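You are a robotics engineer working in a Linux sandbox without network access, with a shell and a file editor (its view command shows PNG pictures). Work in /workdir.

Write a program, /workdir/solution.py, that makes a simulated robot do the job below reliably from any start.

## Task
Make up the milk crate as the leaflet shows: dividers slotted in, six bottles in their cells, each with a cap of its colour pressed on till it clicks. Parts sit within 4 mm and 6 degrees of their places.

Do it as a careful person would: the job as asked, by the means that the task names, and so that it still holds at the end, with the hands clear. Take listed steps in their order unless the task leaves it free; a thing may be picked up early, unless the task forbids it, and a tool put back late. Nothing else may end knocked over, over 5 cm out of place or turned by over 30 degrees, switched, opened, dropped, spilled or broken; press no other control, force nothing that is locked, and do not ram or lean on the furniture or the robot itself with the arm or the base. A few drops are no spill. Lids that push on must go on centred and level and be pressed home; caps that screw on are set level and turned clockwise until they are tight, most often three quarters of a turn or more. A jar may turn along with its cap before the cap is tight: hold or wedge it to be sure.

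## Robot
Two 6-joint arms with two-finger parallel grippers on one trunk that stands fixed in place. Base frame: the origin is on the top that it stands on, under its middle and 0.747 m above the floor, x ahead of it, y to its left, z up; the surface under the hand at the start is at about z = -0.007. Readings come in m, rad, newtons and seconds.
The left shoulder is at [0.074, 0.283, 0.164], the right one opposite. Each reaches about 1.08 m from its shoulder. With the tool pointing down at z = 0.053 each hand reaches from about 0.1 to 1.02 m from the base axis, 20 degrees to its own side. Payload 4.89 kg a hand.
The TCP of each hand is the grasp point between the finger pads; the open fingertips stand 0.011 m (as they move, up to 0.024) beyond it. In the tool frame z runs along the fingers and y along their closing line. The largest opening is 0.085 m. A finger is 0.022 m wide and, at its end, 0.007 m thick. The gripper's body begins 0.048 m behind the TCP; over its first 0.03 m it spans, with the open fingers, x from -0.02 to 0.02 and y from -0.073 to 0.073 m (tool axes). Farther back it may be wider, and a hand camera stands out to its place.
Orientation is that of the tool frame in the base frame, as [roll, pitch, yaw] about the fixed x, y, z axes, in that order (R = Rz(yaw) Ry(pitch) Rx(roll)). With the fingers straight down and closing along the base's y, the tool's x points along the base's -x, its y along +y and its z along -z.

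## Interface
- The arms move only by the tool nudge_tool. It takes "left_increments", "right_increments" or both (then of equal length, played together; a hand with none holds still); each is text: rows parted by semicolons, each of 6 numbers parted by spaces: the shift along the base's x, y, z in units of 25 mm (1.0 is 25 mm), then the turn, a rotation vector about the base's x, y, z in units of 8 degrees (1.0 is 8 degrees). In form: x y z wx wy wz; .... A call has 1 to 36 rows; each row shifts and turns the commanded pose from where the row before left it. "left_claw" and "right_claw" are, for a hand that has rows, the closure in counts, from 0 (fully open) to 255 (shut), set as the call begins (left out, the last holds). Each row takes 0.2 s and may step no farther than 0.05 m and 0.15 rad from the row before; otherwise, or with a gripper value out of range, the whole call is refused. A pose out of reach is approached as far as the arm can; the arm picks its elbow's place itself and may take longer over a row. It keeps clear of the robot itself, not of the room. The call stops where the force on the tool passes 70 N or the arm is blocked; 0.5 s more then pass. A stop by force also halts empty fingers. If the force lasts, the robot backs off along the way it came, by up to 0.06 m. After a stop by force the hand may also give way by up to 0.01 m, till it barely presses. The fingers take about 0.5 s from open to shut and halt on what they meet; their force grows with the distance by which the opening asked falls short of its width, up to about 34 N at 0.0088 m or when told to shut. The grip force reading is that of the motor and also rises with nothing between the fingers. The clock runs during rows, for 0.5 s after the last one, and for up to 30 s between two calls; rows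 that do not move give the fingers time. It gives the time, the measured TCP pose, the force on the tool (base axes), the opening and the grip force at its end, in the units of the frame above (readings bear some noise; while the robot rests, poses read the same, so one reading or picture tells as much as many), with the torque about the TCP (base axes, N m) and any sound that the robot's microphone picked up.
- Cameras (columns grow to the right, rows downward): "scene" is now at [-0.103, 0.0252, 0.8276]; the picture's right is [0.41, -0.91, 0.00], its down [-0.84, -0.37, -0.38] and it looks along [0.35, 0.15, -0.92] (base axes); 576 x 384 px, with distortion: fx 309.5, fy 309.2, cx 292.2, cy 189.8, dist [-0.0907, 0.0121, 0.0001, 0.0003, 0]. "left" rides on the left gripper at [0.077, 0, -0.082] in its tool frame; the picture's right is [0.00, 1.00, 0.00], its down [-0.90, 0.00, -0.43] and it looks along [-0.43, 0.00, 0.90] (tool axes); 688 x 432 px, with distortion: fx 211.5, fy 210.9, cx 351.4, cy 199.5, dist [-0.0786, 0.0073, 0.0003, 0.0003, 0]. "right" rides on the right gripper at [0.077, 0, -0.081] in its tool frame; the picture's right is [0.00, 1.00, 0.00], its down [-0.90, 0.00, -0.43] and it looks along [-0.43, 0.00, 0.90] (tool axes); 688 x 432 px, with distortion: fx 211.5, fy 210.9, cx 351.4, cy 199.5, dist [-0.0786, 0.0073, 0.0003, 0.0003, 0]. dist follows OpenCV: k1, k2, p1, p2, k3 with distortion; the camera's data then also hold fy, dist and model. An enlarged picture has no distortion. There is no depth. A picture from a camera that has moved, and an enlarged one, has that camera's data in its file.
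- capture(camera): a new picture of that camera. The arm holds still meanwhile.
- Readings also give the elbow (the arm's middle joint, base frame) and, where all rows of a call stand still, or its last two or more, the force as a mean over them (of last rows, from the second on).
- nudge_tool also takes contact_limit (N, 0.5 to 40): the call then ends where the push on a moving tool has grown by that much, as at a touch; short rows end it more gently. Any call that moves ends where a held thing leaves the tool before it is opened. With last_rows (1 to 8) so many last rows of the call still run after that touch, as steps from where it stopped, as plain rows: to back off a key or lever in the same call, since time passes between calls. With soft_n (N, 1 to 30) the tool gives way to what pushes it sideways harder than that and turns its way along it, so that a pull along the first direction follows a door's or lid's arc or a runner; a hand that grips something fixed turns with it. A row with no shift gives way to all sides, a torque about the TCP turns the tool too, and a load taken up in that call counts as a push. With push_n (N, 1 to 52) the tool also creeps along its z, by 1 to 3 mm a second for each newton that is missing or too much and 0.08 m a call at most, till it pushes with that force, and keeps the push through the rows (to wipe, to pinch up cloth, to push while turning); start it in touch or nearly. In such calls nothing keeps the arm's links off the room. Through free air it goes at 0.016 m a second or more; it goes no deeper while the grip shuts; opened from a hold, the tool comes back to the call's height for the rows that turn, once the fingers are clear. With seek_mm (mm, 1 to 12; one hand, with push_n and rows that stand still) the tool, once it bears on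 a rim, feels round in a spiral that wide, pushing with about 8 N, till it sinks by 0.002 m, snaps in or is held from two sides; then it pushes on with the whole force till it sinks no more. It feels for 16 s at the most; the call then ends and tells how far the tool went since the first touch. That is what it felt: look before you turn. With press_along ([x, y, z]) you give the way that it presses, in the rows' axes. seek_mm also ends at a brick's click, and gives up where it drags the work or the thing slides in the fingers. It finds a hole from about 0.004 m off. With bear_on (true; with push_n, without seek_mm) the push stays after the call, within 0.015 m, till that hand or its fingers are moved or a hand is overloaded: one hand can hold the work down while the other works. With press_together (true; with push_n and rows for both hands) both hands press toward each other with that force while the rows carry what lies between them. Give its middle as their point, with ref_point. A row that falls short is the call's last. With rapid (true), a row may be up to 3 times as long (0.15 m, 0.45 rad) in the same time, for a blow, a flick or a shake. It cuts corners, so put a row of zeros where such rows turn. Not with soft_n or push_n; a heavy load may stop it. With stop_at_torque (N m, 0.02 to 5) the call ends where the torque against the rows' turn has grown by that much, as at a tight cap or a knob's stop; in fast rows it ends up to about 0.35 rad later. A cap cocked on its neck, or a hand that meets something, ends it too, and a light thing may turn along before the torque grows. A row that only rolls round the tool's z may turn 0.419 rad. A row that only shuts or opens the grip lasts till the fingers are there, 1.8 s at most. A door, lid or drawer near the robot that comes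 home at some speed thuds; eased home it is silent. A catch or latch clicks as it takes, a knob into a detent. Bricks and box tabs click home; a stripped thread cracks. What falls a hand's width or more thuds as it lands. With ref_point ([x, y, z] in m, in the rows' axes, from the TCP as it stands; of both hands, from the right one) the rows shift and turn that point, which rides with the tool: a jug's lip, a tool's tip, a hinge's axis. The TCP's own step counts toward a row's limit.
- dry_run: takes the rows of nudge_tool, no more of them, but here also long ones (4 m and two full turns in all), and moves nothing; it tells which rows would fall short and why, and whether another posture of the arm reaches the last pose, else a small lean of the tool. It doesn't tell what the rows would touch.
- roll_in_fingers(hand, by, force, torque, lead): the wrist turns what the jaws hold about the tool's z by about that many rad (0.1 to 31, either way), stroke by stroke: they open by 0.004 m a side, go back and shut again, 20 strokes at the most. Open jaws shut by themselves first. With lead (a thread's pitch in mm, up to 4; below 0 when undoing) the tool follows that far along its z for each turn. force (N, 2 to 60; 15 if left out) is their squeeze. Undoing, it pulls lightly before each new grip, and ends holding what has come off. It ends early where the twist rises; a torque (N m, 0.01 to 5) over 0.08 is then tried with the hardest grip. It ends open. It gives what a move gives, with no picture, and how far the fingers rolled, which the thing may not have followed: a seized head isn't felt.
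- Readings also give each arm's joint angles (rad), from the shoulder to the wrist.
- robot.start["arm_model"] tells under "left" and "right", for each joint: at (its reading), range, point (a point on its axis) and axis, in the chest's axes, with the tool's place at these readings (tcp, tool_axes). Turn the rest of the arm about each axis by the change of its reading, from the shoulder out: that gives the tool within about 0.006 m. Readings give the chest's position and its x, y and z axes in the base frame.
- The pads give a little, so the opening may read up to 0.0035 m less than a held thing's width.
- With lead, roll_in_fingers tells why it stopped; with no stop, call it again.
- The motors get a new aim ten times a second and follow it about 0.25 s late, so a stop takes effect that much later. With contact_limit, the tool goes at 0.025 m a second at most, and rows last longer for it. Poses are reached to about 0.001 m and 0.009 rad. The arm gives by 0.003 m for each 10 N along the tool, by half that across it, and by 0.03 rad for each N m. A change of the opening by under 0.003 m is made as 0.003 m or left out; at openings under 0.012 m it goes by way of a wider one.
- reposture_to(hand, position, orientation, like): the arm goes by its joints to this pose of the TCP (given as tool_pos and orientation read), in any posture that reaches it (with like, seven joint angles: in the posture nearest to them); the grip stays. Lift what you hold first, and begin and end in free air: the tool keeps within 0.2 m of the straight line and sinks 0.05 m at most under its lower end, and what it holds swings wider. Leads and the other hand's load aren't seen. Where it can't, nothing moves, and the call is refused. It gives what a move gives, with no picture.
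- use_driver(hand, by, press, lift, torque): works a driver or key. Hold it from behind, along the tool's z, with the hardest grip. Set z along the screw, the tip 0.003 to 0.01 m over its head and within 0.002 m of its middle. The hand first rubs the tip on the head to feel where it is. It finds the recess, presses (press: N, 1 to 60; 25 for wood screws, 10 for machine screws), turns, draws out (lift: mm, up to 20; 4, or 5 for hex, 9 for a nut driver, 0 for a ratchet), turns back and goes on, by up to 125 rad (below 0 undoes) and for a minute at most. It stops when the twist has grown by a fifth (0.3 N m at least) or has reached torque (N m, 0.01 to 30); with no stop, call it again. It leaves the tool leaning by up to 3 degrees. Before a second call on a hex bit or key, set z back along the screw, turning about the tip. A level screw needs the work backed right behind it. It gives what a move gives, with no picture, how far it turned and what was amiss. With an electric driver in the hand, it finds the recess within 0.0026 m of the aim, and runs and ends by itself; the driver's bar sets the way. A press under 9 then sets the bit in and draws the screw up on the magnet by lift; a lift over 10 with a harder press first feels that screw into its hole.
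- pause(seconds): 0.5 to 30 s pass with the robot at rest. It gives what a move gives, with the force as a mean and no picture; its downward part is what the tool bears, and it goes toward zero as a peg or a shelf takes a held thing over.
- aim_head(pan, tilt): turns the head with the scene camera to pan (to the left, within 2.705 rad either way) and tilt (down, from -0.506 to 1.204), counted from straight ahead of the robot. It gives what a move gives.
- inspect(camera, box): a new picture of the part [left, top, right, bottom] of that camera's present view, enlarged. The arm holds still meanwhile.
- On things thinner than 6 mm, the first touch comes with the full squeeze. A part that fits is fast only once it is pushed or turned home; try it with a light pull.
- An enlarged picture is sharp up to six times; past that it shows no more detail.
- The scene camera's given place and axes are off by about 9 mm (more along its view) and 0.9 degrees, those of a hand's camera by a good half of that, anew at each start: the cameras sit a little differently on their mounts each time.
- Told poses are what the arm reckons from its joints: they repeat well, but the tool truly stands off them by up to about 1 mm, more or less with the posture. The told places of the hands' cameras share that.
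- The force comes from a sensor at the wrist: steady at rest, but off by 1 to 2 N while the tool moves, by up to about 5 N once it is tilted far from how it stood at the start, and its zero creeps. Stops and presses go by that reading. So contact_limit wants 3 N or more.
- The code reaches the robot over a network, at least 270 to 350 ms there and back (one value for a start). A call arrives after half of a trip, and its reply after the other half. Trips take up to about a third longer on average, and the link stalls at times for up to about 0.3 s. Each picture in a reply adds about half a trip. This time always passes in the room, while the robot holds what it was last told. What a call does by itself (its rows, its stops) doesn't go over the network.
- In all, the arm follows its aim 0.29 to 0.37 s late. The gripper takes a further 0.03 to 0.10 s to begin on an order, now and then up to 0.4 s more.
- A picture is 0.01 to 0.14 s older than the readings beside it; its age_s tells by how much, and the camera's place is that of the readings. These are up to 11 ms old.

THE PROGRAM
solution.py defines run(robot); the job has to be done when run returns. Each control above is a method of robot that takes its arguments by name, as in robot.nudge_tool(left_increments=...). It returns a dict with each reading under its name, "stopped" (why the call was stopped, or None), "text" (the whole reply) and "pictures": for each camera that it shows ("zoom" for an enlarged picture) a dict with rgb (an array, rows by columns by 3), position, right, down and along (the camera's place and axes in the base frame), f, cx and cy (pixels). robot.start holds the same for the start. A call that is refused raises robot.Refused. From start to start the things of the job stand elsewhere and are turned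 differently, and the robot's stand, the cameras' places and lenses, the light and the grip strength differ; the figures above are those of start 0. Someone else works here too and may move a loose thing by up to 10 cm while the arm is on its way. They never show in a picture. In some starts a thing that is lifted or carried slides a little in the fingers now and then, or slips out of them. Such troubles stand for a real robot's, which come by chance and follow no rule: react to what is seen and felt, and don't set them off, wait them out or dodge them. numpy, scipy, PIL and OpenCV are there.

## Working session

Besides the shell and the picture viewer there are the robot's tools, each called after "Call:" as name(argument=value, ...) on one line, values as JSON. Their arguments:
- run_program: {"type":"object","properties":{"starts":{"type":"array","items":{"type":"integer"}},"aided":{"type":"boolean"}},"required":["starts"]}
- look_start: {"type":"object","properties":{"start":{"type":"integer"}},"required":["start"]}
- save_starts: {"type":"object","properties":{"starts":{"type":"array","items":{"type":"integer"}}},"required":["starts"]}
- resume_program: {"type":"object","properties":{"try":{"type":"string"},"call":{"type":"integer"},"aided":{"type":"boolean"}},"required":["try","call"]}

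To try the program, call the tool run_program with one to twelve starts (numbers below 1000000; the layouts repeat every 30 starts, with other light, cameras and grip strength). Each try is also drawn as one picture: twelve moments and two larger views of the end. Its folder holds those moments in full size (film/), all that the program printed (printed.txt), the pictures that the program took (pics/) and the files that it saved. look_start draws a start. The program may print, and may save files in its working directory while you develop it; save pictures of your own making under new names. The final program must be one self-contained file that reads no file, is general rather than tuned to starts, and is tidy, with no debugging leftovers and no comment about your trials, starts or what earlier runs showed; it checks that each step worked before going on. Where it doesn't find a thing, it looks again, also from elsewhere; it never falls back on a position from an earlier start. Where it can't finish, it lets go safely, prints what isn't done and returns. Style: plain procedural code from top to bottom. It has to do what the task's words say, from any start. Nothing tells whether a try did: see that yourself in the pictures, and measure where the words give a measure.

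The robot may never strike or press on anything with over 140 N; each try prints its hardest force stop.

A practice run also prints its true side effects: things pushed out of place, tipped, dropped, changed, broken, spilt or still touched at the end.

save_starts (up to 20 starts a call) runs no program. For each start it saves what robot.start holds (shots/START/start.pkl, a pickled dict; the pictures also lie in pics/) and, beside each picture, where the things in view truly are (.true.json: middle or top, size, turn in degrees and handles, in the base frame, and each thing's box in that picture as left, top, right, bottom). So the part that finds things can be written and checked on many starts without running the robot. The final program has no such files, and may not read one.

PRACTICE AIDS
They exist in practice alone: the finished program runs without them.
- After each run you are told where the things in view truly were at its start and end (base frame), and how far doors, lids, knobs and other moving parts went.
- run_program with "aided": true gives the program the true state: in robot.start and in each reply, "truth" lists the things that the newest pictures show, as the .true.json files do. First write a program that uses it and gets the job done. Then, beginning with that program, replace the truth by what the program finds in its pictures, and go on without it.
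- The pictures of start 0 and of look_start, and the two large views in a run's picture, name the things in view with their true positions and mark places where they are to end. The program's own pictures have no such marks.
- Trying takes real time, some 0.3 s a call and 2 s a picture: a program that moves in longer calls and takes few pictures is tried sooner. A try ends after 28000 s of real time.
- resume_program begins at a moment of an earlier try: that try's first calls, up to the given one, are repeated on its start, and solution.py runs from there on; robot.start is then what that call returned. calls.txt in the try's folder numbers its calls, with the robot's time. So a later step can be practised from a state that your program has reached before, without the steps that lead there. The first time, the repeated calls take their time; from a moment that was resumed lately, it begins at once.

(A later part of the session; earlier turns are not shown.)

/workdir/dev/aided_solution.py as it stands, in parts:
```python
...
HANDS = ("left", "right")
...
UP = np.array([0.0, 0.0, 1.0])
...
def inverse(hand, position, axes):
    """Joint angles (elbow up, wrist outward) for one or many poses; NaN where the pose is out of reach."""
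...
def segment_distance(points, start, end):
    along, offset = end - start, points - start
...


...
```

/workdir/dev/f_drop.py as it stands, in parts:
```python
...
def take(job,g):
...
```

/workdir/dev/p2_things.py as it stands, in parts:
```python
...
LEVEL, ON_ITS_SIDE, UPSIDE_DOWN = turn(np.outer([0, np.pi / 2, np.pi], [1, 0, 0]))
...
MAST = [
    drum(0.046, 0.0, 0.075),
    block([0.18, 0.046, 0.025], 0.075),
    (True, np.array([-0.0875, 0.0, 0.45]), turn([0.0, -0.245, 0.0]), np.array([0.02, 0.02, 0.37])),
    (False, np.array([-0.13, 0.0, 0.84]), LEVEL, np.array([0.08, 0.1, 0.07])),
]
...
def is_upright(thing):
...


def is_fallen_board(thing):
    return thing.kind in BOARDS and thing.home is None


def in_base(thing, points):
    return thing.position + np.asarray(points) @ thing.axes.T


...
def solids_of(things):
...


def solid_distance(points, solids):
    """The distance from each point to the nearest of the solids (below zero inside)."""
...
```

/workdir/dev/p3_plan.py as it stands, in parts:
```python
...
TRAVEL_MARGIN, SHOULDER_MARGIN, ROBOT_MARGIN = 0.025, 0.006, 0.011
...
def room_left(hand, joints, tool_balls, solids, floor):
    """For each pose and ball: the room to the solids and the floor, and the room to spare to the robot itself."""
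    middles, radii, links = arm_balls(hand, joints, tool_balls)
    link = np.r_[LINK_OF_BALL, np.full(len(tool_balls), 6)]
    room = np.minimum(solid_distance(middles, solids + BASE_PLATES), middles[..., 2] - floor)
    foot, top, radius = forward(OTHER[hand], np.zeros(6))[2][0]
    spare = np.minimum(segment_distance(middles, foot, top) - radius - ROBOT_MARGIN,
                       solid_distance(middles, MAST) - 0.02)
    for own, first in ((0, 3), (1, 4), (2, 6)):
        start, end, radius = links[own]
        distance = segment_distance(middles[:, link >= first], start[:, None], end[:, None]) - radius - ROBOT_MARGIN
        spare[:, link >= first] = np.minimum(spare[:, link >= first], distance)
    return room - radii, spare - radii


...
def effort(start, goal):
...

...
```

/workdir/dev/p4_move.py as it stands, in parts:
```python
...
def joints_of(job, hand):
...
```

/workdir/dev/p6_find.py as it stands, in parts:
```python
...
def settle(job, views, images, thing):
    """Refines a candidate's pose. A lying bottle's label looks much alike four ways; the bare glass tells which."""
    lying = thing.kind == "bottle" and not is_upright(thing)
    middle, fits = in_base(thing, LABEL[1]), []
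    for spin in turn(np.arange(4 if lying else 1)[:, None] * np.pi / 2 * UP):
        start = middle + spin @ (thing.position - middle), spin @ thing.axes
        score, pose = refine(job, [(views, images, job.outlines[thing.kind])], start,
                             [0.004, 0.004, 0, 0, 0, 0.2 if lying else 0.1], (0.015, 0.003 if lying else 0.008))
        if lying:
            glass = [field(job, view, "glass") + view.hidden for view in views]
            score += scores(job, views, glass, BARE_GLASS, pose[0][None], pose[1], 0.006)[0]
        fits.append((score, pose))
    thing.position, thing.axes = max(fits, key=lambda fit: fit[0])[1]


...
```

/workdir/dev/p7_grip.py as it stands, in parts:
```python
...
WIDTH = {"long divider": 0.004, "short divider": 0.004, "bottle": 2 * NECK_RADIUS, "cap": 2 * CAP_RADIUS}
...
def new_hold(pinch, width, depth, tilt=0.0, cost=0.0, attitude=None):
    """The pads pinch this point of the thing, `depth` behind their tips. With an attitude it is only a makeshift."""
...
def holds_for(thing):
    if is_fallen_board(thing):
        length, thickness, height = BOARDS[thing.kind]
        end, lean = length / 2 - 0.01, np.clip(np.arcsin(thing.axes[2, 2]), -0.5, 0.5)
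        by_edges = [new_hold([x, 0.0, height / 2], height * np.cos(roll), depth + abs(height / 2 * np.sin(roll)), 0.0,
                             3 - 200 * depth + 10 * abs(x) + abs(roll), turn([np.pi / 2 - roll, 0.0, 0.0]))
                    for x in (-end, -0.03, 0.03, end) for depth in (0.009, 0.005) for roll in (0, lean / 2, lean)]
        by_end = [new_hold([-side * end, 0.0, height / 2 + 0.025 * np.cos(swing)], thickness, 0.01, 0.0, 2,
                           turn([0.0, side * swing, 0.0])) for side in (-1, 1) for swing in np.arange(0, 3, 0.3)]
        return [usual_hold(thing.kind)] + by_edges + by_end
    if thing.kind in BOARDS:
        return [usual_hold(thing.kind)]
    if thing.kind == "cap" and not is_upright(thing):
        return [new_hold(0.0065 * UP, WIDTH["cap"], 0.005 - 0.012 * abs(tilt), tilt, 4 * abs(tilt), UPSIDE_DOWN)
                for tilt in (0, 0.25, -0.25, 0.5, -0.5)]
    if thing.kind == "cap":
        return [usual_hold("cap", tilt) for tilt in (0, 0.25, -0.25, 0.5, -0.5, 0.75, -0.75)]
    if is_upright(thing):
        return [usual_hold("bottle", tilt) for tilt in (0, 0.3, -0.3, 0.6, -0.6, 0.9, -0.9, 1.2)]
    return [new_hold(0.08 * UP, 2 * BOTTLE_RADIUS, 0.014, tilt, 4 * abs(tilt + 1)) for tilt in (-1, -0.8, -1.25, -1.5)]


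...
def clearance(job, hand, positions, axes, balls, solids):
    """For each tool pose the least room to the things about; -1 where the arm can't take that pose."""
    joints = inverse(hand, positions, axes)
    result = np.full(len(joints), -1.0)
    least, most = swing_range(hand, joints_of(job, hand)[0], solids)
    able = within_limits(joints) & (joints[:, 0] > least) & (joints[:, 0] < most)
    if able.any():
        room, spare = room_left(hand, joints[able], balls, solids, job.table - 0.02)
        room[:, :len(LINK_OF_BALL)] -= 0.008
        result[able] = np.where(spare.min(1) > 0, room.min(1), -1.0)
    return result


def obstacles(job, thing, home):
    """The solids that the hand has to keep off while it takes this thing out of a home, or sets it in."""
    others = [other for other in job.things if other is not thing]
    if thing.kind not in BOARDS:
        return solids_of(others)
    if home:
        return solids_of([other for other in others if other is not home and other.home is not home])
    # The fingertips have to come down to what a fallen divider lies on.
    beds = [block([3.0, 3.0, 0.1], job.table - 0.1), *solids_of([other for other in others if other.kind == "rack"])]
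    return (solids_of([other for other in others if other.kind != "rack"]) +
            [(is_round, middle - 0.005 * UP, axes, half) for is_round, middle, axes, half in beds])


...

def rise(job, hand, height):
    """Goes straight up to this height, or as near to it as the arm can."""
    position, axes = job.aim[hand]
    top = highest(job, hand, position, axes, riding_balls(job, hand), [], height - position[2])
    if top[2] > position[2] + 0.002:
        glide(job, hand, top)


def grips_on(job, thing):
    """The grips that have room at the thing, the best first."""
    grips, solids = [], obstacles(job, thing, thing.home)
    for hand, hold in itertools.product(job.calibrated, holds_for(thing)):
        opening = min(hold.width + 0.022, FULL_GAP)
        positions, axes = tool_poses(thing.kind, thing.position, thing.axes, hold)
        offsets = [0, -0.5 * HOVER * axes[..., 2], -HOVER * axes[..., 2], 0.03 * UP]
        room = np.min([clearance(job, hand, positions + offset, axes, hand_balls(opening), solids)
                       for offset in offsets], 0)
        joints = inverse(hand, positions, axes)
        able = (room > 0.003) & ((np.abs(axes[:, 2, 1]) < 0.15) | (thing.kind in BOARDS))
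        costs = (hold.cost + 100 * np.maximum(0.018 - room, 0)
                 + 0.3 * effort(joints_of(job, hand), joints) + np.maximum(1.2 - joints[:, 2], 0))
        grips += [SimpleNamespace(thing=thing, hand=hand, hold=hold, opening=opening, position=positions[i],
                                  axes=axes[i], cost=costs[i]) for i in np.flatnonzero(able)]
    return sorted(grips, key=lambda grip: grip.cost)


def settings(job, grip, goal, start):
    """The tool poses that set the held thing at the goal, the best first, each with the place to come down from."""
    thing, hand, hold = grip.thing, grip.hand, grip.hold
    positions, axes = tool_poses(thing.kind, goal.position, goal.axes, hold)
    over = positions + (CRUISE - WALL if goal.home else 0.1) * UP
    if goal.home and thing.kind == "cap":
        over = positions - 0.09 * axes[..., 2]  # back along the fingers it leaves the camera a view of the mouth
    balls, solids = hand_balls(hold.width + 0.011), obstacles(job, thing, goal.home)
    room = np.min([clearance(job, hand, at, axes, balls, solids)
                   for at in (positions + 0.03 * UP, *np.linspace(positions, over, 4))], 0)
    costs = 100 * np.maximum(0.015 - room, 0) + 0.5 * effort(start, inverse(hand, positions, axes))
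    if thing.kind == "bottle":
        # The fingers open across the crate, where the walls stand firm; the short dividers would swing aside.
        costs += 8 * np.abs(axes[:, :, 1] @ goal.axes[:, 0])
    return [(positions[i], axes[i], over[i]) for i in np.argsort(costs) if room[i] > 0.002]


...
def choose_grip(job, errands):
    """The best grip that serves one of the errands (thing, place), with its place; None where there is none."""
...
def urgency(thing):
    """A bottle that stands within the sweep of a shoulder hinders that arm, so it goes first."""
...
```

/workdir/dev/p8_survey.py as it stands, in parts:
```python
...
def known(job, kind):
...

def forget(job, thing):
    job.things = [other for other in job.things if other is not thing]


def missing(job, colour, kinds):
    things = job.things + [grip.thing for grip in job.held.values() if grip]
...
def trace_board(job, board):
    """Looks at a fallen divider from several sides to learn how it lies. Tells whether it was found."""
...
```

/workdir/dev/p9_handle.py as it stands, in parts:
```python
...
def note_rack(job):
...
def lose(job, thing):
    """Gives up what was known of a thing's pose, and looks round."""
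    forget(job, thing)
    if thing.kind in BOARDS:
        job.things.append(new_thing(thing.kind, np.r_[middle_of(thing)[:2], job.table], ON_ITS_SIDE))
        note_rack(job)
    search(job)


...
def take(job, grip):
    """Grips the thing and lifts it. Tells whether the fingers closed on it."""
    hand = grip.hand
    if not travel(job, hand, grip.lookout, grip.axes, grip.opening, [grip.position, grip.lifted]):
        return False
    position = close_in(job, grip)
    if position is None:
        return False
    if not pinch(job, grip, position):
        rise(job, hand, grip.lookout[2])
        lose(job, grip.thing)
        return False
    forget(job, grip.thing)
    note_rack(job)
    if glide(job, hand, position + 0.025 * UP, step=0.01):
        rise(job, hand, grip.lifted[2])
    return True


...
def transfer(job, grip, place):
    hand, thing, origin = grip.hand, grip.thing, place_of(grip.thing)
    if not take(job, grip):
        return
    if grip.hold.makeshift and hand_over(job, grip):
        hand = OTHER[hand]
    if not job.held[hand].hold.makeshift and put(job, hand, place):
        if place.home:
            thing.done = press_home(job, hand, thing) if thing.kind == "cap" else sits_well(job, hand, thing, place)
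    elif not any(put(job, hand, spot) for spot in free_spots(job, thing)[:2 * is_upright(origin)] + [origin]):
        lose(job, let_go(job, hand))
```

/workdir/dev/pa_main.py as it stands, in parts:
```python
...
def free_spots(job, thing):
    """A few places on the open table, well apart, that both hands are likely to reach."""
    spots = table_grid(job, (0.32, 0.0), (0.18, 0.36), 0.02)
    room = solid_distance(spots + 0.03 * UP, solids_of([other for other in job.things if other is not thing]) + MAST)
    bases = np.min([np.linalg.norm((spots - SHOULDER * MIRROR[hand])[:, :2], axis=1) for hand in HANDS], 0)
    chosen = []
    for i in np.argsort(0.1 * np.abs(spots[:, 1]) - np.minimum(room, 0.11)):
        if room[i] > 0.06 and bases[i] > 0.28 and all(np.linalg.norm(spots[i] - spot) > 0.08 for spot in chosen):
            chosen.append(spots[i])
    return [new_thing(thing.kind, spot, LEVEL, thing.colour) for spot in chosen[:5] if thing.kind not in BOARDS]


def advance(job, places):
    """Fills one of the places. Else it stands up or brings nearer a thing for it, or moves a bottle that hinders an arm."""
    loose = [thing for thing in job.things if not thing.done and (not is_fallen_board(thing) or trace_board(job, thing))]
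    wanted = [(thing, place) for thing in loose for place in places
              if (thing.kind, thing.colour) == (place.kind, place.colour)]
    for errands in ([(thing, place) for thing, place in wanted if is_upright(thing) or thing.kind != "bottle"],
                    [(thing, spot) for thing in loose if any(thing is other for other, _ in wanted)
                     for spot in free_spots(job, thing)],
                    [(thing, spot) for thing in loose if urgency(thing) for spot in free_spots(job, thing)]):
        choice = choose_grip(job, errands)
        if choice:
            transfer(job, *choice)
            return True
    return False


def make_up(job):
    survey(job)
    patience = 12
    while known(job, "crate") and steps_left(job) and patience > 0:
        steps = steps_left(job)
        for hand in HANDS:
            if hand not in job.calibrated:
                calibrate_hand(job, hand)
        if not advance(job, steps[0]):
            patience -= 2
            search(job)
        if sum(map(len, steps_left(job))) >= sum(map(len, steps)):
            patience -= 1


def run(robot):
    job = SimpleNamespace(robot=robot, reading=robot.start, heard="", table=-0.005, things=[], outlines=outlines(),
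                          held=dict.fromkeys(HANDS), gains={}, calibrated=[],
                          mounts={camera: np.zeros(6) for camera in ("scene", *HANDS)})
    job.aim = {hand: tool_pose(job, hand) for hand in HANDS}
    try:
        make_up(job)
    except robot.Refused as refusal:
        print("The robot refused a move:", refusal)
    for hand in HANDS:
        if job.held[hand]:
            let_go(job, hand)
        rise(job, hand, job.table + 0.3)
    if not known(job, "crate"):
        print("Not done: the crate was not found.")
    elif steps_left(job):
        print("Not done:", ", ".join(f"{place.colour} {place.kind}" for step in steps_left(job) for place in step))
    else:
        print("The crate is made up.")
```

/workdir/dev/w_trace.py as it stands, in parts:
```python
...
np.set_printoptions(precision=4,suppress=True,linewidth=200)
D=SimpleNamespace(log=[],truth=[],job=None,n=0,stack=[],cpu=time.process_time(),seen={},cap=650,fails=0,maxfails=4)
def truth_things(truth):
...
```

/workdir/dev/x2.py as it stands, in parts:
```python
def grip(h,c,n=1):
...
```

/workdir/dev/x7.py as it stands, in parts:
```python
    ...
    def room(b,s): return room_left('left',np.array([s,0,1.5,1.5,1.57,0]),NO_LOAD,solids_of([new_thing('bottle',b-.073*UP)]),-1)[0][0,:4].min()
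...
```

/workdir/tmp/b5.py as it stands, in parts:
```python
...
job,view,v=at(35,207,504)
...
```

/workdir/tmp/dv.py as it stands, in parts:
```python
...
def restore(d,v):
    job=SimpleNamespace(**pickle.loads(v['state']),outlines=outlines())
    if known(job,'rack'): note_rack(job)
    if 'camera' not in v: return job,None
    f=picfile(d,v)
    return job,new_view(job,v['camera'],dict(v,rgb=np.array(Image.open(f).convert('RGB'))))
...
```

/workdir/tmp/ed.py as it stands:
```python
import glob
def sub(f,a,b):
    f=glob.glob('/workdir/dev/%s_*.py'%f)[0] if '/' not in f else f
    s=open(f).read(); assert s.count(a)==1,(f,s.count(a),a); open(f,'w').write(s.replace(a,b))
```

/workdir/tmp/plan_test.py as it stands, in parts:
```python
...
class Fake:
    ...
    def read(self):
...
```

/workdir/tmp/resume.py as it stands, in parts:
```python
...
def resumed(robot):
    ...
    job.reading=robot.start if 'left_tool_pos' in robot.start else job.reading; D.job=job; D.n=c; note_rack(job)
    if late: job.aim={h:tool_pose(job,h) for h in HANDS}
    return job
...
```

View /workdir/tmp/m1.png

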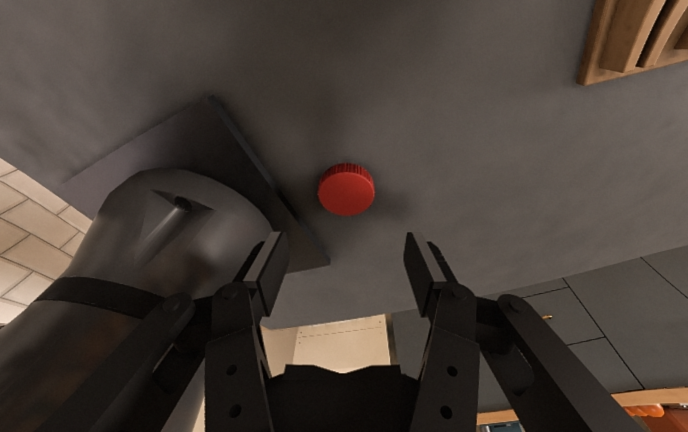

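```bash
cd /workdir && cat > tmp/e8.py <<'EOF'
import sys; sys.path.insert(0,'/workdir/tmp')
from ed import *
sub('p3','''    spare = np.minimum(segment_distance(middles, foot, top) - radius - ROBOT_MARGIN,
                       solid_distance(middles, MAST) - 0.02)
''','''    spare = np.minimum(segment_distance(middles, foot, top) - radius - 0.025, solid_distance(middles, MAST) - 0.02)
''')
sub('p7','''        result[able] = np.where(spare.min(1) > 0, room.min(1), -1.0)
    return result
''','''        result[able] = np.where(spare.min(1) > 0, np.minimum(room, 0.008 + spare).min(1), -1.0)
    return result


def distrust(job, hand, joints):
    """A cost for arm poses that are like those in which something has gone wrong."""
    return sum(np.maximum(2 - 3 * effort(snag, joints), 0) for snag in job.snags[hand])
''')
sub('p7','''        costs = (hold.cost + 100 * np.maximum(0.018 - room, 0)
''','''        costs = (hold.cost + 100 * np.maximum(0.018 - room, 0) + distrust(job, hand, joints)
''')
sub('p7','''    costs = 100 * np.maximum(0.015 - room, 0) + 0.5 * effort(start, inverse(hand, positions, axes))
''','''    joints = inverse(hand, positions, axes)
    costs = 100 * np.maximum(0.015 - room, 0) + 0.5 * effort(start, joints) + distrust(job, hand, joints)
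''')
sub('p7','''    if thing.kind == "cap" and not is_upright(thing):
        return [new_hold(0.0065 * UP, WIDTH["cap"], 0.005 - 0.012 * abs(tilt), tilt, 4 * abs(tilt), UPSIDE_DOWN)
                for tilt in (0, 0.25, -0.25, 0.5, -0.5)]
''','')
sub('p9','''    if not take(job, grip):
        return
''','''    if not take(job, grip):
        job.snags[hand].append(inverse(hand, grip.position, grip.axes))
        return
''')
sub('p9','''            rise(job, hand, height)
''','''            job.snags[hand].append(joints_of(job, hand))
            rise(job, hand, height)
''')
sub('pa','''held=dict.fromkeys(HANDS), gains={}, calibrated=[],''','''held=dict.fromkeys(HANDS), snags={hand: [] for hand in HANDS}, gains={}, calibrated=[],''')
s=open('/workdir/dev/pa_main.py').read()
a=s.index('def advance'); b=s.index('def make_up')
s=s[:a]+'''def advance(job, places):
    """Fills one of the places. Else it stands up or brings nearer a thing for them, or moves one that is in the way."""
    loose = [thing for thing in job.things if not thing.done and thing.kind in WIDTH]
    for board in list(filter(is_fallen_board, loose)):
        if not trace_board(job, board):
            loose = without(loose, board)
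    errands = [(thing, place) for thing in loose for place in places
               if (thing.kind, thing.colour) == (place.kind, place.colour)]
    wanted = [thing for thing in loose if any(thing is other for other, _ in errands)]
    in_the_way = [thing for thing in loose
                  if urgency(thing) or solid_distance(thing.position, solids_of(without(wanted, thing))) < 0.07]
    choice = choose_grip(job, [(thing, place) for thing, place in errands if not is_lying_bottle(thing)])
    for things in (wanted, in_the_way):
        choice = choice or choose_grip(job, [(thing, spot) for thing in things for spot in free_spots(job, thing)])
    if choice:
        transfer(job, *choice)
    return bool(choice)


'''+s[b:]
open('/workdir/dev/pa_main.py','w').write(s.replace('patience = 12','patience = 18').replace('[other for other in job.things if other is not thing]','without(job.things, thing)'))
sub('p2','''def is_fallen_board''','''def is_lying_bottle(thing):
    return thing.kind == "bottle" and not is_upright(thing)


def is_fallen_board''')
sub('p2','''def in_base(''','''def without(things, thing):
    return [other for other in things if other is not thing]


def in_base(''')
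sub('p6','lying = thing.kind == "bottle" and not is_upright(thing)','lying = is_lying_bottle(thing)')
sub('p7','    others = [other for other in job.things if other is not thing]','    others = without(job.things, thing)')
sub('p7','solids_of([other for other in job.things if other is not thing])','solids_of(without(job.things, thing))')
sub('p8','''def forget(job, thing):
    job.things = [other for other in job.things if other is not thing]


''','')
sub('p9','    forget(job, thing)','    job.things = without(job.things, thing)')
sub('p9','    forget(job, grip.thing)','    job.things = without(job.things, grip.thing)')
sub('/workdir/tmp/dv.py',"    if known(job,'rack'): note_rack(job)","    vars(job).setdefault('snags',{h:[] for h in HANDS})\n    if known(job,'rack'): note_rack(job)")
sub('/workdir/tmp/resume.py',"    if late:","    vars(job).setdefault('snags',{h:[] for h in HANDS})\n    if late:")
sub('/workdir/dev/w_trace.py',"cap=650,fails=0,maxfails=4","cap=800,fails=0,maxfails=20")
EOF
cp -r dev dev_bak3; python tmp/e8.py; python tmp/b5.py | tail -13; sh mk.sh dev/w_trace.py
```

```text
left 1.3 [-0.1908 -0.1575 -0.9689] [ 0.7472  0.6168 -0.2474]
left 1.4 [-0.2251 -0.1028 -0.9689] [ 0.8814  0.4024 -0.2474]
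left 1.6 [-0.244  -0.041  -0.9689] [ 0.9555  0.1606 -0.2474]
left 1.8 [-0.2463  0.0235 -0.9689] [ 0.9645 -0.0922 -0.2474]
left 2.1 [-0.2781 -0.3905 -0.8776] [ 0.5091  0.7148 -0.4794]
left 2.2 [-0.3697 -0.3052 -0.8776] [ 0.6768  0.5587 -0.4794]
left 2.3 [-0.2781 -0.3905 -0.8776] [-0.5091 -0.7148  0.4794]
left 2.4 [-0.3697 -0.3052 -0.8776] [-0.6768 -0.5587  0.4794]
left 2.4 [-0.4361 -0.1991 -0.8776] [ 0.7983  0.3645 -0.4794]
left 2.5 [-0.4361 -0.1991 -0.8776] [-0.7983 -0.3645  0.4794]
left 2.7 [-0.4728 -0.0795 -0.8776] [ 0.8654  0.1455 -0.4794]
right 2.7 [-0.4361 -0.1991 -0.8776] [-0.7983 -0.3645  0.4794]
[(np.float64(2.7), array([-0.4361, -0.1991, -0.8776])), (np.float64(2.7), array([-0.4728, -0.0795, -0.8776])), (np.float64(2.7), array([-0.4773,  0.0456, -0.8776]))]
```

Call:
run_program(starts=[211,212,213,214,215,217,218,219,220,222,223,237], aided=true)

```text
start 211: the simulator could not run this start; take another

start 212: the program ran to its end; ended at 1012 s after 525 calls; force stops 0; side effects: none; picture: runs/036_start212/film.png
truly, at the start (base frame, m): milk crate middle [0.256, -0.138, 0.023], turned -52.0 degrees; long divider middle [0.529, -0.305, 0.035], turned -94.0 degrees; short divider middle [0.44, -0.299, 0.035], turned -94.0 degrees; short divider middle [0.484, -0.302, 0.035], turned -94.0 degrees; whole milk bottle middle [-0.059, 0.251, 0.063], turned -131.0 degrees; whole milk bottle middle [0.102, -0.172, 0.063], turned -162.0 degrees; semi-skimmed milk bottle middle [0.213, 0.22, 0.063], turned 127.0 degrees; semi-skimmed milk bottle middle [0.057, 0.105, 0.063], turned -144.0 degrees; skimmed milk bottle middle [-0.088, -0.046, 0.063], turned 60.0 degrees; skimmed milk bottle middle [0.247, 0.112, 0.063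], turned -117.0 degrees; blue bottle cap middle [0.146, -0.313, -0.003], turned 132.0 degrees; blue bottle cap middle [0.222, -0.389, -0.003], turned -156.0 degrees; green bottle cap middle [0.404, -0.099, -0.003], turned 45.0 degrees; green bottle cap middle [0.393, -0.46, -0.003], turned 30.0 degrees; red bottle cap middle [0.372, -0.007, -0.003], turned 67.0 degrees; red bottle cap middle [0.314, -0.35, -0.003], turned 129.0 degrees
truly, at the end (base frame, m): milk crate middle [0.256, -0.138, 0.023], turned -52.0 degrees; long divider middle [0.255, -0.137, 0.035], turned -52.0 degrees; short divider middle [0.275, -0.162, 0.035], turned -145.0 degrees; short divider middle [0.236, -0.112, 0.035], turned -143.0 degrees; whole milk bottle middle [0.243, -0.067, 0.071], turned -96.0 degrees; whole milk bottle middle [0.19, -0.107, 0.071], turned -140.0 degrees; semi-skimmed milk bottle middle [0.229, -0.157, 0.071], turned 91.0 degrees; semi-skimmed milk bottle middle [0.28, -0.117, 0.071], turned -135.0 degrees; skimmed milk bottle middle [0.266, -0.206, 0.071], turned 113.0 degrees; skimmed milk bottle middle [0.321, -0.168, 0.071], turned -17.0 degrees; blue bottle cap middle [0.19, -0.107, 0.14], turned 66.0 degrees; blue bottle cap middle [0.243, -0.067, 0.14], turned -120.0 degrees; green bottle cap middle [0.229, -0.157, 0.14], turned 37.0 degrees; green bottle cap middle [0.28, -0.117, 0.14], turned 99.0 degrees; red bottle cap middle [0.321, -0.168, 0.14], turned 44.0 degrees; red bottle cap middle [0.266, -0.206, 0.14], turned 165.0 degrees

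start 213: the program ran to its end; ended at 899 s after 468 calls; force stops 0; side effects: none; picture: runs/036_start213/film.png
truly, at the start (base frame, m): milk crate middle [0.248, 0.038, 0.027], turned 93.0 degrees; long divider middle [0.436, -0.188, 0.039], turned -75.0 degrees; short divider middle [0.349, -0.211, 0.039], turned -75.0 degrees; short divider middle [0.393, -0.2, 0.039], turned -75.0 degrees; whole milk bottle middle [0.267, 0.367, 0.067], turned 8.0 degrees; whole milk bottle middle [0.409, 0.091, 0.067], turned -154.0 degrees; semi-skimmed milk bottle middle [0.064, 0.15, 0.067], turned 166.0 degrees; semi-skimmed milk bottle middle [0.428, 0.401, 0.067], turned 113.0 degrees; skimmed milk bottle middle [0.282, 0.242, 0.067], turned -44.0 degrees; skimmed milk bottle middle [0.378, 0.279, 0.067], turned -129.0 degrees; blue bottle cap middle [0.27, -0.227, 0.001], turned -40.0 degrees; blue bottle cap middle [0.309, -0.417, 0.001], turned -159.0 degrees; green bottle cap middle [0.167, -0.236, 0.001], turned 2.0 degrees; green bottle cap middle [0.316, -0.338, 0.001], turned 85.0 degrees; red bottle cap middle [0.457, -0.055, 0.001], turned -174.0 degrees; red bottle cap middle [0.163, -0.139, 0.001], turned 97.0 degrees
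truly, at the end (base frame, m): milk crate middle [0.248, 0.038, 0.027], turned 93.0 degrees; long divider middle [0.248, 0.038, 0.039], turned -87.0 degrees; short divider middle [0.245, 0.069, 0.039], turned 3.0 degrees; short divider middle [0.249, 0.006, 0.039], turned 4.0 degrees; whole milk bottle middle [0.276, 0.103, 0.075], turned -48.0 degrees; whole milk bottle middle [0.212, 0.1, 0.075], turned -167.0 degrees; semi-skimmed milk bottle middle [0.28, 0.04, 0.075], turned -178.0 degrees; semi-skimmed milk bottle middle [0.216, 0.035, 0.075], turned 42.0 degrees; skimmed milk bottle middle [0.283, -0.026, 0.075], turned -72.0 degrees; skimmed milk bottle middle [0.218, -0.029, 0.075], turned -163.0 degrees; blue bottle cap middle [0.276, 0.103, 0.144], turned -7.0 degrees; blue bottle cap middle [0.212, 0.1, 0.144], turned -143.0 degrees; green bottle cap middle [0.216, 0.035, 0.144], turned 94.0 degrees; green bottle cap middle [0.28, 0.04, 0.144], turned 146.0 degrees; red bottle cap middle [0.218, -0.029, 0.144], turned -166.0 degrees; red bottle cap middle [0.283, -0.026, 0.144], turned 112.0 degrees

start 214: the program ran to its end; ended at 959 s after 479 calls; force stops 0; side effects: none; picture: runs/036_start214/film.png
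truly, at the start (base frame, m): milk crate middle [0.263, 0.161, 0.028], turned -174.0 degrees; long divider middle [0.399, -0.11, 0.04], turned -60.0 degrees; short divider middle [0.32, -0.155, 0.04], turned -60.0 degrees; short divider middle [0.36, -0.133, 0.04], turned -60.0 degrees; whole milk bottle middle [0.427, 0.414, 0.068], turned 95.0 degrees; whole milk bottle middle [0.233, 0.306, 0.068], turned -99.0 degrees; semi-skimmed milk bottle middle [0.078, 0.165, 0.068], turned 24.0 degrees; semi-skimmed milk bottle middle [0.228, 0.438, 0.068], turned 13.0 degrees; skimmed milk bottle middle [0.05, 0.545, 0.068], turned 57.0 degrees; skimmed milk bottle middle [-0.13, 0.259, 0.023], turned 102.0 degrees; blue bottle cap middle [0.184, -0.203, 0.002], turned -104.0 degrees; blue bottle cap middle [0.289, 0.036, 0.002], turned 67.0 degrees; green bottle cap middle [0.382, 0.04, 0.002], turned 104.0 degrees; green bottle cap middle [0.27, -0.312, 0.002], turned 148.0 degrees; red bottle cap middle [0.209, -0.048, 0.002], turned -12.0 degrees; red bottle cap middle [0.094, -0.061, 0.002], turned 31.0 degrees
truly, at the end (base frame, m): milk crate middle [0.263, 0.162, 0.028], turned -174.0 degrees; long divider middle [0.263, 0.162, 0.04], turned 6.0 degrees; short divider middle [0.231, 0.159, 0.04], turned -84.0 degrees; short divider middle [0.296, 0.165, 0.04], turned -84.0 degrees; whole milk bottle middle [0.202, 0.122, 0.076], turned 61.0 degrees; whole milk bottle middle [0.196, 0.187, 0.076], turned -113.0 degrees; semi-skimmed milk bottle middle [0.267, 0.129, 0.076], turned 43.0 degrees; semi-skimmed milk bottle middle [0.26, 0.194, 0.076], turned 76.0 degrees; skimmed milk bottle middle [0.325, 0.2, 0.076], turned -2.0 degrees; skimmed milk bottle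 middle [0.329, 0.136, 0.076], turned -108.0 degrees; blue bottle cap middle [0.196, 0.187, 0.145], turned -68.0 degrees; blue bottle cap middle [0.202, 0.122, 0.145], turned 87.0 degrees; green bottle cap middle [0.26, 0.194, 0.145], turned 111.0 degrees; green bottle cap middle [0.267, 0.129, 0.145], turned -132.0 degrees; red bottle cap middle [0.325, 0.2, 0.145], turned -5.0 degrees; red bottle cap middle [0.329, 0.136, 0.145], turned -17.0 degrees

start 215: the program ran to its end; ended at 877 s after 463 calls; force stops 0; side effects: none; picture: runs/036_start215/film.png
truly, at the start (base frame, m): milk crate middle [0.325, -0.039, 0.029], turned -83.0 degrees; long divider middle [0.525, -0.21, 0.041], turned -80.0 degrees; short divider middle [0.436, -0.226, 0.041], turned -80.0 degrees; short divider middle [0.481, -0.218, 0.041], turned -80.0 degrees; whole milk bottle middle [0.238, 0.164, 0.069], turned 153.0 degrees; whole milk bottle middle [0.125, 0.145, 0.069], turned -66.0 degrees; semi-skimmed milk bottle middle [0.235, 0.371, 0.069], turned -133.0 degrees; semi-skimmed milk bottle middle [0.431, 0.147, 0.069], turned 112.0 degrees; skimmed milk bottle middle [0.148, 0.016, 0.069], turned 37.0 degrees; skimmed milk bottle middle [0.174, 0.252, 0.069], turned -98.0 degrees; blue bottle cap middle [0.312, -0.288, 0.003], turned -86.0 degrees; blue bottle cap middle [0.293, -0.222, 0.003], turned -178.0 degrees; green bottle cap middle [0.356, -0.197, 0.003], turned -67.0 degrees; green bottle cap middle [0.463, -0.38, 0.003], turned 92.0 degrees; red bottle cap middle [0.142, -0.082, 0.003], turned -43.0 degrees; red bottle cap middle [0.102, -0.257, 0.003], turned -110.0 degrees
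truly, at the end (base frame, m): milk crate middle [0.325, -0.039, 0.029], turned -83.0 degrees; long divider middle [0.325, -0.039, 0.041], turned -83.0 degrees; short divider middle [0.321, -0.008, 0.041], turned 7.0 degrees; short divider middle [0.329, -0.071, 0.041], turned 8.0 degrees; whole milk bottle middle [0.349, 0.026, 0.077], turned 141.0 degrees; whole milk bottle middle [0.285, 0.019, 0.077], turned -74.0 degrees; semi-skimmed milk bottle middle [0.356, -0.037, 0.077], turned 111.0 degrees; semi-skimmed milk bottle middle [0.292, -0.044, 0.077], turned 104.0 degrees; skimmed milk bottle middle [0.3, -0.109, 0.077], turned 42.0 degrees; skimmed milk bottle middle [0.364, -0.101, 0.077], turned -128.0 degrees; blue bottle cap middle [0.349, 0.026, 0.146], turned -41.0 degrees; blue bottle cap middle [0.285, 0.019, 0.146], turned 175.0 degrees; green bottle cap middle [0.356, -0.037, 0.146], turned -41.0 degrees; green bottle cap middle [0.292, -0.044, 0.146], turned 114.0 degrees; red bottle cap middle [0.364, -0.101, 0.146], turned -37.0 degrees; red bottle cap middle [0.3, -0.109, 0.146], turned -65.0 degrees

start 217: the program ran to its end; ended at 1064 s after 544 calls; force stops 0; side effects: none; picture: runs/036_start217/film.png
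truly, at the start (base frame, m): milk crate middle [0.246, -0.028, 0.026], turned -170.0 degrees; long divider middle [0.463, -0.289, 0.038], turned -96.0 degrees; short divider middle [0.373, -0.279, 0.038], turned -96.0 degrees; short divider middle [0.418, -0.284, 0.038], turned -96.0 degrees; whole milk bottle middle [0.324, 0.175, 0.066], turned 95.0 degrees; whole milk bottle middle [0.122, 0.106, 0.066], turned 128.0 degrees; semi-skimmed milk bottle middle [0.255, 0.263, 0.066], turned -105.0 degrees; semi-skimmed milk bottle middle [0.435, 0.1, 0.066], turned 154.0 degrees; skimmed milk bottle middle [0.437, -0.057, 0.066], turned -113.0 degrees; skimmed milk bottle middle [0.128, 0.22, 0.066], turned -45.0 degrees; blue bottle cap middle [0.379, -0.442, 0.0], turned 94.0 degrees; blue bottle cap middle [0.182, -0.485, 0.0], turned -80.0 degrees; green bottle cap middle [0.289, -0.467, 0.0], turned -174.0 degrees; green bottle cap middle [0.4, -0.143, 0.0], turned 115.0 degrees; red bottle cap middle [0.279, -0.265, 0.0], turned 167.0 degrees; red bottle cap middle [0.322, -0.15, 0.0], turned -172.0 degrees
truly, at the end (base frame, m): milk crate middle [0.246, -0.029, 0.026], turned -170.0 degrees; long divider middle [0.245, -0.029, 0.038], turned 10.0 degrees; short divider middle [0.213, -0.034, 0.038], turned -80.0 degrees; short divider middle [0.277, -0.024, 0.038], turned -80.0 degrees; whole milk bottle middle [0.303, 0.015, 0.074], turned 97.0 degrees; whole milk bottle middle [0.314, -0.05, 0.074], turned -126.0 degrees; semi-skimmed milk bottle middle [0.239, 0.003, 0.074], turned -126.0 degrees; semi-skimmed milk bottle middle [0.251, -0.062, 0.074], turned 146.0 degrees; skimmed milk bottle middle [0.177, -0.009, 0.074], turned -94.0 degrees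; skimmed milk bottle middle [0.189, -0.074, 0.074], turned 20.0 degrees; blue bottle cap middle [0.314, -0.05, 0.143], turned 167.0 degrees; blue bottle cap middle [0.303, 0.015, 0.143], turned 171.0 degrees; green bottle cap middle [0.239, 0.003, 0.143], turned 152.0 degrees; green bottle cap middle [0.251, -0.062, 0.143], turned 137.0 degrees; red bottle cap middle [0.177, -0.009, 0.143], turned -138.0 degrees; red bottle cap middle [0.189, -0.074, 0.143], turned 168.0 degrees

start 218: the program ran to its end; ended at 788 s after 432 calls; force stops 0; side effects: none; picture: runs/036_start218/film.png
truly, at the start (base frame, m): milk crate middle [0.327, -0.049, 0.032], turned -66.0 degrees; long divider middle [0.506, -0.232, 0.044], turned -69.0 degrees; short divider middle [0.422, -0.264, 0.044], turned -69.0 degrees; short divider middle [0.464, -0.248, 0.044], turned -69.0 degrees; whole milk bottle middle [0.218, 0.305, 0.072], turned -7.0 degrees; whole milk bottle middle [0.141, -0.099, 0.072], turned 53.0 degrees; semi-skimmed milk bottle middle [0.379, 0.161, 0.072], turned -13.0 degrees; semi-skimmed milk bottle middle [0.243, 0.14, 0.072], turned 169.0 degrees; skimmed milk bottle middle [0.161, 0.309, 0.072], turned -84.0 degrees; skimmed milk bottle middle [0.043, 0.14, 0.072], turned -108.0 degrees; blue bottle cap middle [0.636, -0.299, 0.006], turned 171.0 degrees; blue bottle cap middle [0.283, -0.285, 0.006], turned -1.0 degrees; green bottle cap middle [0.398, -0.398, 0.006], turned -173.0 degrees; green bottle cap middle [0.334, -0.447, 0.006], turned 122.0 degrees; red bottle cap middle [0.479, -0.015, 0.006], turned -119.0 degrees; red bottle cap middle [0.195, -0.315, 0.006], turned 83.0 degrees
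truly, at the end (base frame, m): milk crate middle [0.327, -0.049, 0.032], turned -66.0 degrees; long divider middle [0.327, -0.049, 0.044], turned -66.0 degrees; short divider middle [0.315, -0.019, 0.044], turned 24.0 degrees; short divider middle [0.34, -0.078, 0.044], turned 23.0 degrees; whole milk bottle middle [0.331, 0.021, 0.08], turned -45.0 degrees; whole milk bottle middle [0.272, -0.004, 0.08], turned 36.0 degrees; semi-skimmed milk bottle middle [0.298, -0.062, 0.08], turned -20.0 degrees; semi-skimmed milk bottle middle [0.357, -0.038, 0.08], turned 148.0 degrees; skimmed milk bottle middle [0.382, -0.097, 0.08], turned -117.0 degrees; skimmed milk bottle middle [0.324, -0.121, 0.08], turned -144.0 degrees; blue bottle cap middle [0.272, -0.004, 0.149], turned 177.0 degrees; blue bottle cap middle [0.331, 0.021, 0.149], turned 22.0 degrees; green bottle cap middle [0.357, -0.038, 0.149], turned -133.0 degrees; green bottle cap middle [0.298, -0.062, 0.149], turned 176.0 degrees; red bottle cap middle [0.382, -0.097, 0.149], turned -124.0 degrees; red bottle cap middle [0.324, -0.121, 0.149], turned 124.0 degrees

start 219: the program ran to its end; ended at 807 s after 434 calls; force stops 0; side effects: none; picture: runs/036_start219/film.png
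truly, at the start (base frame, m): milk crate middle [0.188, -0.066, 0.032], turned -77.0 degrees; long divider middle [0.487, -0.317, 0.044], turned -86.0 degrees; short divider middle [0.397, -0.324, 0.044], turned -86.0 degrees; short divider middle [0.442, -0.321, 0.044], turned -86.0 degrees; whole milk bottle middle [0.351, 0.265, 0.072], turned -79.0 degrees; whole milk bottle middle [0.434, 0.024, 0.072], turned -65.0 degrees; semi-skimmed milk bottle middle [0.178, 0.332, 0.072], turned -101.0 degrees; semi-skimmed milk bottle middle [0.114, 0.115, 0.072], turned -159.0 degrees; skimmed milk bottle middle [0.463, 0.286, 0.072], turned 125.0 degrees; skimmed milk bottle middle [0.387, 0.143, 0.072], turned -26.0 degrees; blue bottle cap middle [0.596, -0.252, 0.006], turned -96.0 degrees; blue bottle cap middle [0.349, -0.197, 0.006], turned 93.0 degrees; green bottle cap middle [0.281, -0.414, 0.006], turned -54.0 degrees; green bottle cap middle [0.161, -0.265, 0.006], turned 163.0 degrees; red bottle cap middle [0.326, 0.006, 0.006], turned 107.0 degrees; red bottle cap middle [0.267, -0.229, 0.006], turned 151.0 degrees
truly, at the end (base frame, m): milk crate middle [0.188, -0.066, 0.032], turned -77.0 degrees; long divider middle [0.189, -0.066, 0.044], turned -77.0 degrees; short divider middle [0.182, -0.035, 0.044], turned 14.0 degrees; short divider middle [0.195, -0.098, 0.044], turned 13.0 degrees; whole milk bottle middle [0.142, -0.011, 0.08], turned -90.0 degrees; whole milk bottle middle [0.205, 0.004, 0.08], turned -52.0 degrees; semi-skimmed milk bottle middle [0.22, -0.059, 0.08], turned -167.0 degrees; semi-skimmed milk bottle middle [0.156, -0.075, 0.08], turned 167.0 degrees; skimmed milk bottle middle [0.172, -0.136, 0.08], turned 142.0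 degrees; skimmed milk bottle middle [0.233, -0.122, 0.08], turned -24.0 degrees; blue bottle cap middle [0.142, -0.011, 0.149], turned -80.0 degrees; blue bottle cap middle [0.205, 0.004, 0.149], turned 93.0 degrees; green bottle cap middle [0.156, -0.075, 0.149], turned -59.0 degrees; green bottle cap middle [0.22, -0.059, 0.149], turned -180.0 degrees; red bottle cap middle [0.233, -0.122, 0.149], turned 104.0 degrees; red bottle cap middle [0.172, -0.136, 0.149], turned 138.0 degrees

start 220: the program ran to its end; ended at 927 s after 496 calls; force stops 0; side effects: none; picture: runs/036_start220/film.png
truly, at the start (base frame, m): milk crate middle [0.367, 0.088, 0.032], turned 39.0 degrees; long divider middle [0.449, -0.186, 0.044], turned -94.0 degrees; short divider middle [0.359, -0.18, 0.044], turned -94.0 degrees; short divider middle [0.404, -0.183, 0.044], turned -94.0 degrees; whole milk bottle middle [0.248, 0.417, 0.072], turned -20.0 degrees; whole milk bottle middle [0.166, 0.131, 0.072], turned 25.0 degrees; semi-skimmed milk bottle middle [0.304, 0.277, 0.072], turned 63.0 degrees; semi-skimmed milk bottle middle [0.447, 0.537, 0.072], turned 25.0 degrees; skimmed milk bottle middle [0.334, 0.369, 0.072], turned 77.0 degrees; skimmed milk bottle middle [0.512, 0.345, 0.072], turned -60.0 degrees; blue bottle cap middle [0.203, -0.312, 0.006], turned 1.0 degrees; blue bottle cap middle [0.073, 0.082, 0.006], turned -148.0 degrees; green bottle cap middle [0.162, -0.155, 0.006], turned 21.0 degrees; green bottle cap middle [0.077, -0.214, 0.006], turned -26.0 degrees; red bottle cap middle [0.246, -0.237, 0.006], turned -34.0 degrees; red bottle cap middle [0.181, -0.053, 0.006], turned -48.0 degrees
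truly, at the end (base frame, m): milk crate middle [0.366, 0.087, 0.032], turned 39.0 degrees; long divider middle [0.366, 0.087, 0.044], turned -141.0 degrees; short divider middle [0.391, 0.106, 0.044], turned -52.0 degrees; short divider middle [0.341, 0.066, 0.044], turned -51.0 degrees; whole milk bottle middle [0.436, 0.1, 0.08], turned 31.0 degrees; whole milk bottle middle [0.396, 0.152, 0.08], turned 36.0 degrees; semi-skimmed milk bottle middle [0.387, 0.062, 0.08], turned 47.0 degrees; semi-skimmed milk bottle middle [0.346, 0.112, 0.08], turned -53.0 degrees; skimmed milk bottle middle [0.293, 0.072, 0.08], turned 39.0 degrees; skimmed milk bottle middle [0.336, 0.021, 0.08], turned -120.0 degrees; blue bottle cap middle [0.436, 0.1, 0.149], turned 41.0 degrees; blue bottle cap middle [0.396, 0.152, 0.149], turned -67.0 degrees; green bottle cap middle [0.387, 0.062, 0.149], turned 44.0 degrees; green bottle cap middle [0.346, 0.112, 0.149], turned 8.0 degrees; red bottle cap middle [0.293, 0.072, 0.149], turned -52.0 degrees; red bottle cap middle [0.336, 0.021, 0.149], turned -24.0 degrees

start 222: the program ran to its end; ended at 990 s after 497 calls; force stops 0; side effects: none; picture: runs/036_start222/film.png
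truly, at the start (base frame, m): milk crate middle [0.305, -0.029, 0.025], turned -88.0 degrees; long divider middle [0.478, -0.295, 0.037], turned -87.0 degrees; short divider middle [0.388, -0.3, 0.037], turned -87.0 degrees; short divider middle [0.433, -0.298, 0.037], turned -87.0 degrees; whole milk bottle middle [0.456, 0.248, 0.065], turned -88.0 degrees; whole milk bottle middle [0.163, 0.185, 0.065], turned 125.0 degrees; semi-skimmed milk bottle middle [0.192, 0.338, 0.065], turned 37.0 degrees; semi-skimmed milk bottle middle [0.332, 0.319, 0.065], turned 65.0 degrees; skimmed milk bottle middle [0.178, -0.054, 0.065], turned -113.0 degrees; skimmed milk bottle middle [0.359, 0.218, 0.065], turned -46.0 degrees; blue bottle cap middle [0.422, 0.116, -0.001], turned 0.0 degrees; blue bottle cap middle [0.37, -0.172, -0.001], turned -174.0 degrees; green bottle cap middle [0.496, -0.439, -0.001], turned 55.0 degrees; green bottle cap middle [0.235, -0.272, -0.001], turned -32.0 degrees; red bottle cap middle [0.114, 0.044, -0.001], turned -131.0 degrees; red bottle cap middle [0.34, -0.449, -0.001], turned -18.0 degrees
truly, at the end (base frame, m): milk crate middle [0.304, -0.029, 0.025], turned -88.0 degrees; long divider middle [0.304, -0.029, 0.037], turned -89.0 degrees; short divider middle [0.304, 0.003, 0.037], turned 2.0 degrees; short divider middle [0.304, -0.061, 0.037], turned -178.0 degrees; whole milk bottle middle [0.335, 0.035, 0.073], turned -73.0 degrees; whole milk bottle middle [0.269, 0.035, 0.073], turned -75.0 degrees; semi-skimmed milk bottle middle [0.338, -0.028, 0.073], turned -172.0 degrees; semi-skimmed milk bottle middle [0.271, -0.03, 0.073], turned 7.0 degrees; skimmed milk bottle middle [0.339, -0.091, 0.073], turned -132.0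 degrees; skimmed milk bottle middle [0.274, -0.095, 0.073], turned -75.0 degrees; blue bottle cap middle [0.335, 0.035, 0.142], turned -14.0 degrees; blue bottle cap middle [0.269, 0.035, 0.142], turned 143.0 degrees; green bottle cap middle [0.271, -0.03, 0.142], turned 123.0 degrees; green bottle cap middle [0.338, -0.028, 0.142], turned -15.0 degrees; red bottle cap middle [0.274, -0.095, 0.142], turned 55.0 degrees; red bottle cap middle [0.339, -0.091, 0.142], turned 10.0 degrees

start 223: the program ran to its end; ended at 823 s after 434 calls; force stops 0; side effects: none; picture: runs/036_start223/film.png
truly, at the start (base frame, m): milk crate middle [0.368, -0.003, 0.029], turned 28.0 degrees; long divider middle [0.503, -0.199, 0.041], turned -72.0 degrees; short divider middle [0.418, -0.227, 0.041], turned -72.0 degrees; short divider middle [0.461, -0.213, 0.041], turned -72.0 degrees; whole milk bottle middle [-0.007, 0.189, 0.069], turned -155.0 degrees; whole milk bottle middle [0.184, -0.072, 0.069], turned -98.0 degrees; semi-skimmed milk bottle middle [0.198, 0.31, 0.069], turned 115.0 degrees; semi-skimmed milk bottle middle [0.456, 0.316, 0.069], turned 30.0 degrees; skimmed milk bottle middle [0.258, 0.186, 0.069], turned 155.0 degrees; skimmed milk bottle middle [0.362, 0.169, 0.069], turned -28.0 degrees; blue bottle cap middle [0.079, -0.222, 0.003], turned 69.0 degrees; blue bottle cap middle [0.313, -0.28, 0.003], turned -55.0 degrees; green bottle cap middle [0.237, -0.212, 0.003], turned 74.0 degrees; green bottle cap middle [0.169, -0.38, 0.003], turned 119.0 degrees; red bottle cap middle [0.187, 0.121, 0.003], turned 163.0 degrees; red bottle cap middle [0.482, -0.379, 0.003], turned -18.0 degrees
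truly, at the end (base frame, m): milk crate middle [0.368, -0.003, 0.029], turned 29.0 degrees; long divider middle [0.368, -0.003, 0.041], turned 29.0 degrees; short divider middle [0.396, 0.013, 0.041], turned -62.0 degrees; short divider middle [0.34, -0.019, 0.041], turned -62.0 degrees; whole milk bottle middle [0.439, -0.001, 0.077], turned 158.0 degrees; whole milk bottle middle [0.409, 0.056, 0.077], turned -114.0 degrees; semi-skimmed milk bottle middle [0.381, -0.033, 0.077], turned -12.0 degrees; semi-skimmed milk bottle middle [0.353, 0.027, 0.077], turned -46.0 degrees; skimmed milk bottle middle [0.296, -0.006, 0.077], turned 137.0 degrees; skimmed milk bottle middle [0.326, -0.063, 0.077], turned -43.0 degrees; blue bottle cap middle [0.439, -0.001, 0.146], turned 112.0 degrees; blue bottle cap middle [0.409, 0.056, 0.146], turned -22.0 degrees; green bottle cap middle [0.381, -0.033, 0.146], turned 99.0 degrees; green bottle cap middle [0.353, 0.027, 0.146], turned -62.0 degrees; red bottle cap middle [0.326, -0.063, 0.146], turned 162.0 degrees; red bottle cap middle [0.296, -0.006, 0.146], turned -6.0 degrees

start 237: the program ran to its end; ended at 859 s after 451 calls; force stops 0; side effects: none; picture: runs/036_start237/film.png
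truly, at the start (base frame, m): milk crate middle [0.317, -0.027, 0.026], turned -87.0 degrees; long divider middle [0.492, -0.338, 0.038], turned -92.0 degrees; short divider middle [0.402, -0.335, 0.038], turned -92.0 degrees; short divider middle [0.447, -0.336, 0.038], turned -92.0 degrees; whole milk bottle middle [0.137, -0.059, 0.066], turned 27.0 degrees; whole milk bottle middle [0.471, 0.201, 0.066], turned 151.0 degrees; semi-skimmed milk bottle middle [0.302, 0.308, 0.066], turned 134.0 degrees; semi-skimmed milk bottle middle [0.134, 0.179, 0.066], turned -33.0 degrees; skimmed milk bottle middle [0.324, 0.159, 0.066], turned 168.0 degrees; skimmed milk bottle middle [0.462, -0.065, 0.066], turned -166.0 degrees; blue bottle cap middle [0.139, -0.278, 0.0], turned 61.0 degrees; blue bottle cap middle [0.419, -0.198, 0.0], turned 95.0 degrees; green bottle cap middle [0.277, -0.316, 0.0], turned 1.0 degrees; green bottle cap middle [0.332, -0.45, 0.0], turned -125.0 degrees; red bottle cap middle [0.173, -0.147, 0.0], turned -165.0 degrees; leaflet middle [0.629, -0.09, 0.125], turned -88.0 degrees
truly, at the end (base frame, m): milk crate middle [0.317, -0.027, 0.026], turned -87.0 degrees; long divider middle [0.317, -0.027, 0.038], turned -87.0 degrees; short divider middle [0.316, 0.005, 0.038], turned 3.0 degrees; short divider middle [0.319, -0.059, 0.038], turned 3.0 degrees; whole milk bottle middle [0.347, 0.039, 0.074], turned -6.0 degrees; whole milk bottle middle [0.281, 0.035, 0.074], turned 138.0 degrees; semi-skimmed milk bottle middle [0.284, -0.03, 0.074], turned 118.0 degrees; semi-skimmed milk bottle middle [0.35, -0.027, 0.074], turned -54.0 degrees; skimmed milk bottle middle [0.289, -0.093, 0.074], turned 152.0 degrees; skimmed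 milk bottle middle [0.353, -0.089, 0.074], turned 128.0 degrees; blue bottle cap middle [0.281, 0.035, 0.143], turned 45.0 degrees; blue bottle cap middle [0.347, 0.04, 0.143], turned 128.0 degrees; green bottle cap middle [0.284, -0.03, 0.143], turned 18.0 degrees; green bottle cap middle [0.35, -0.027, 0.143], turned -50.0 degrees; red bottle cap middle [0.289, -0.093, 0.143], turned -136.0 degrees; red bottle cap middle [0.353, -0.089, 0.143], turned -178.0 degrees
```

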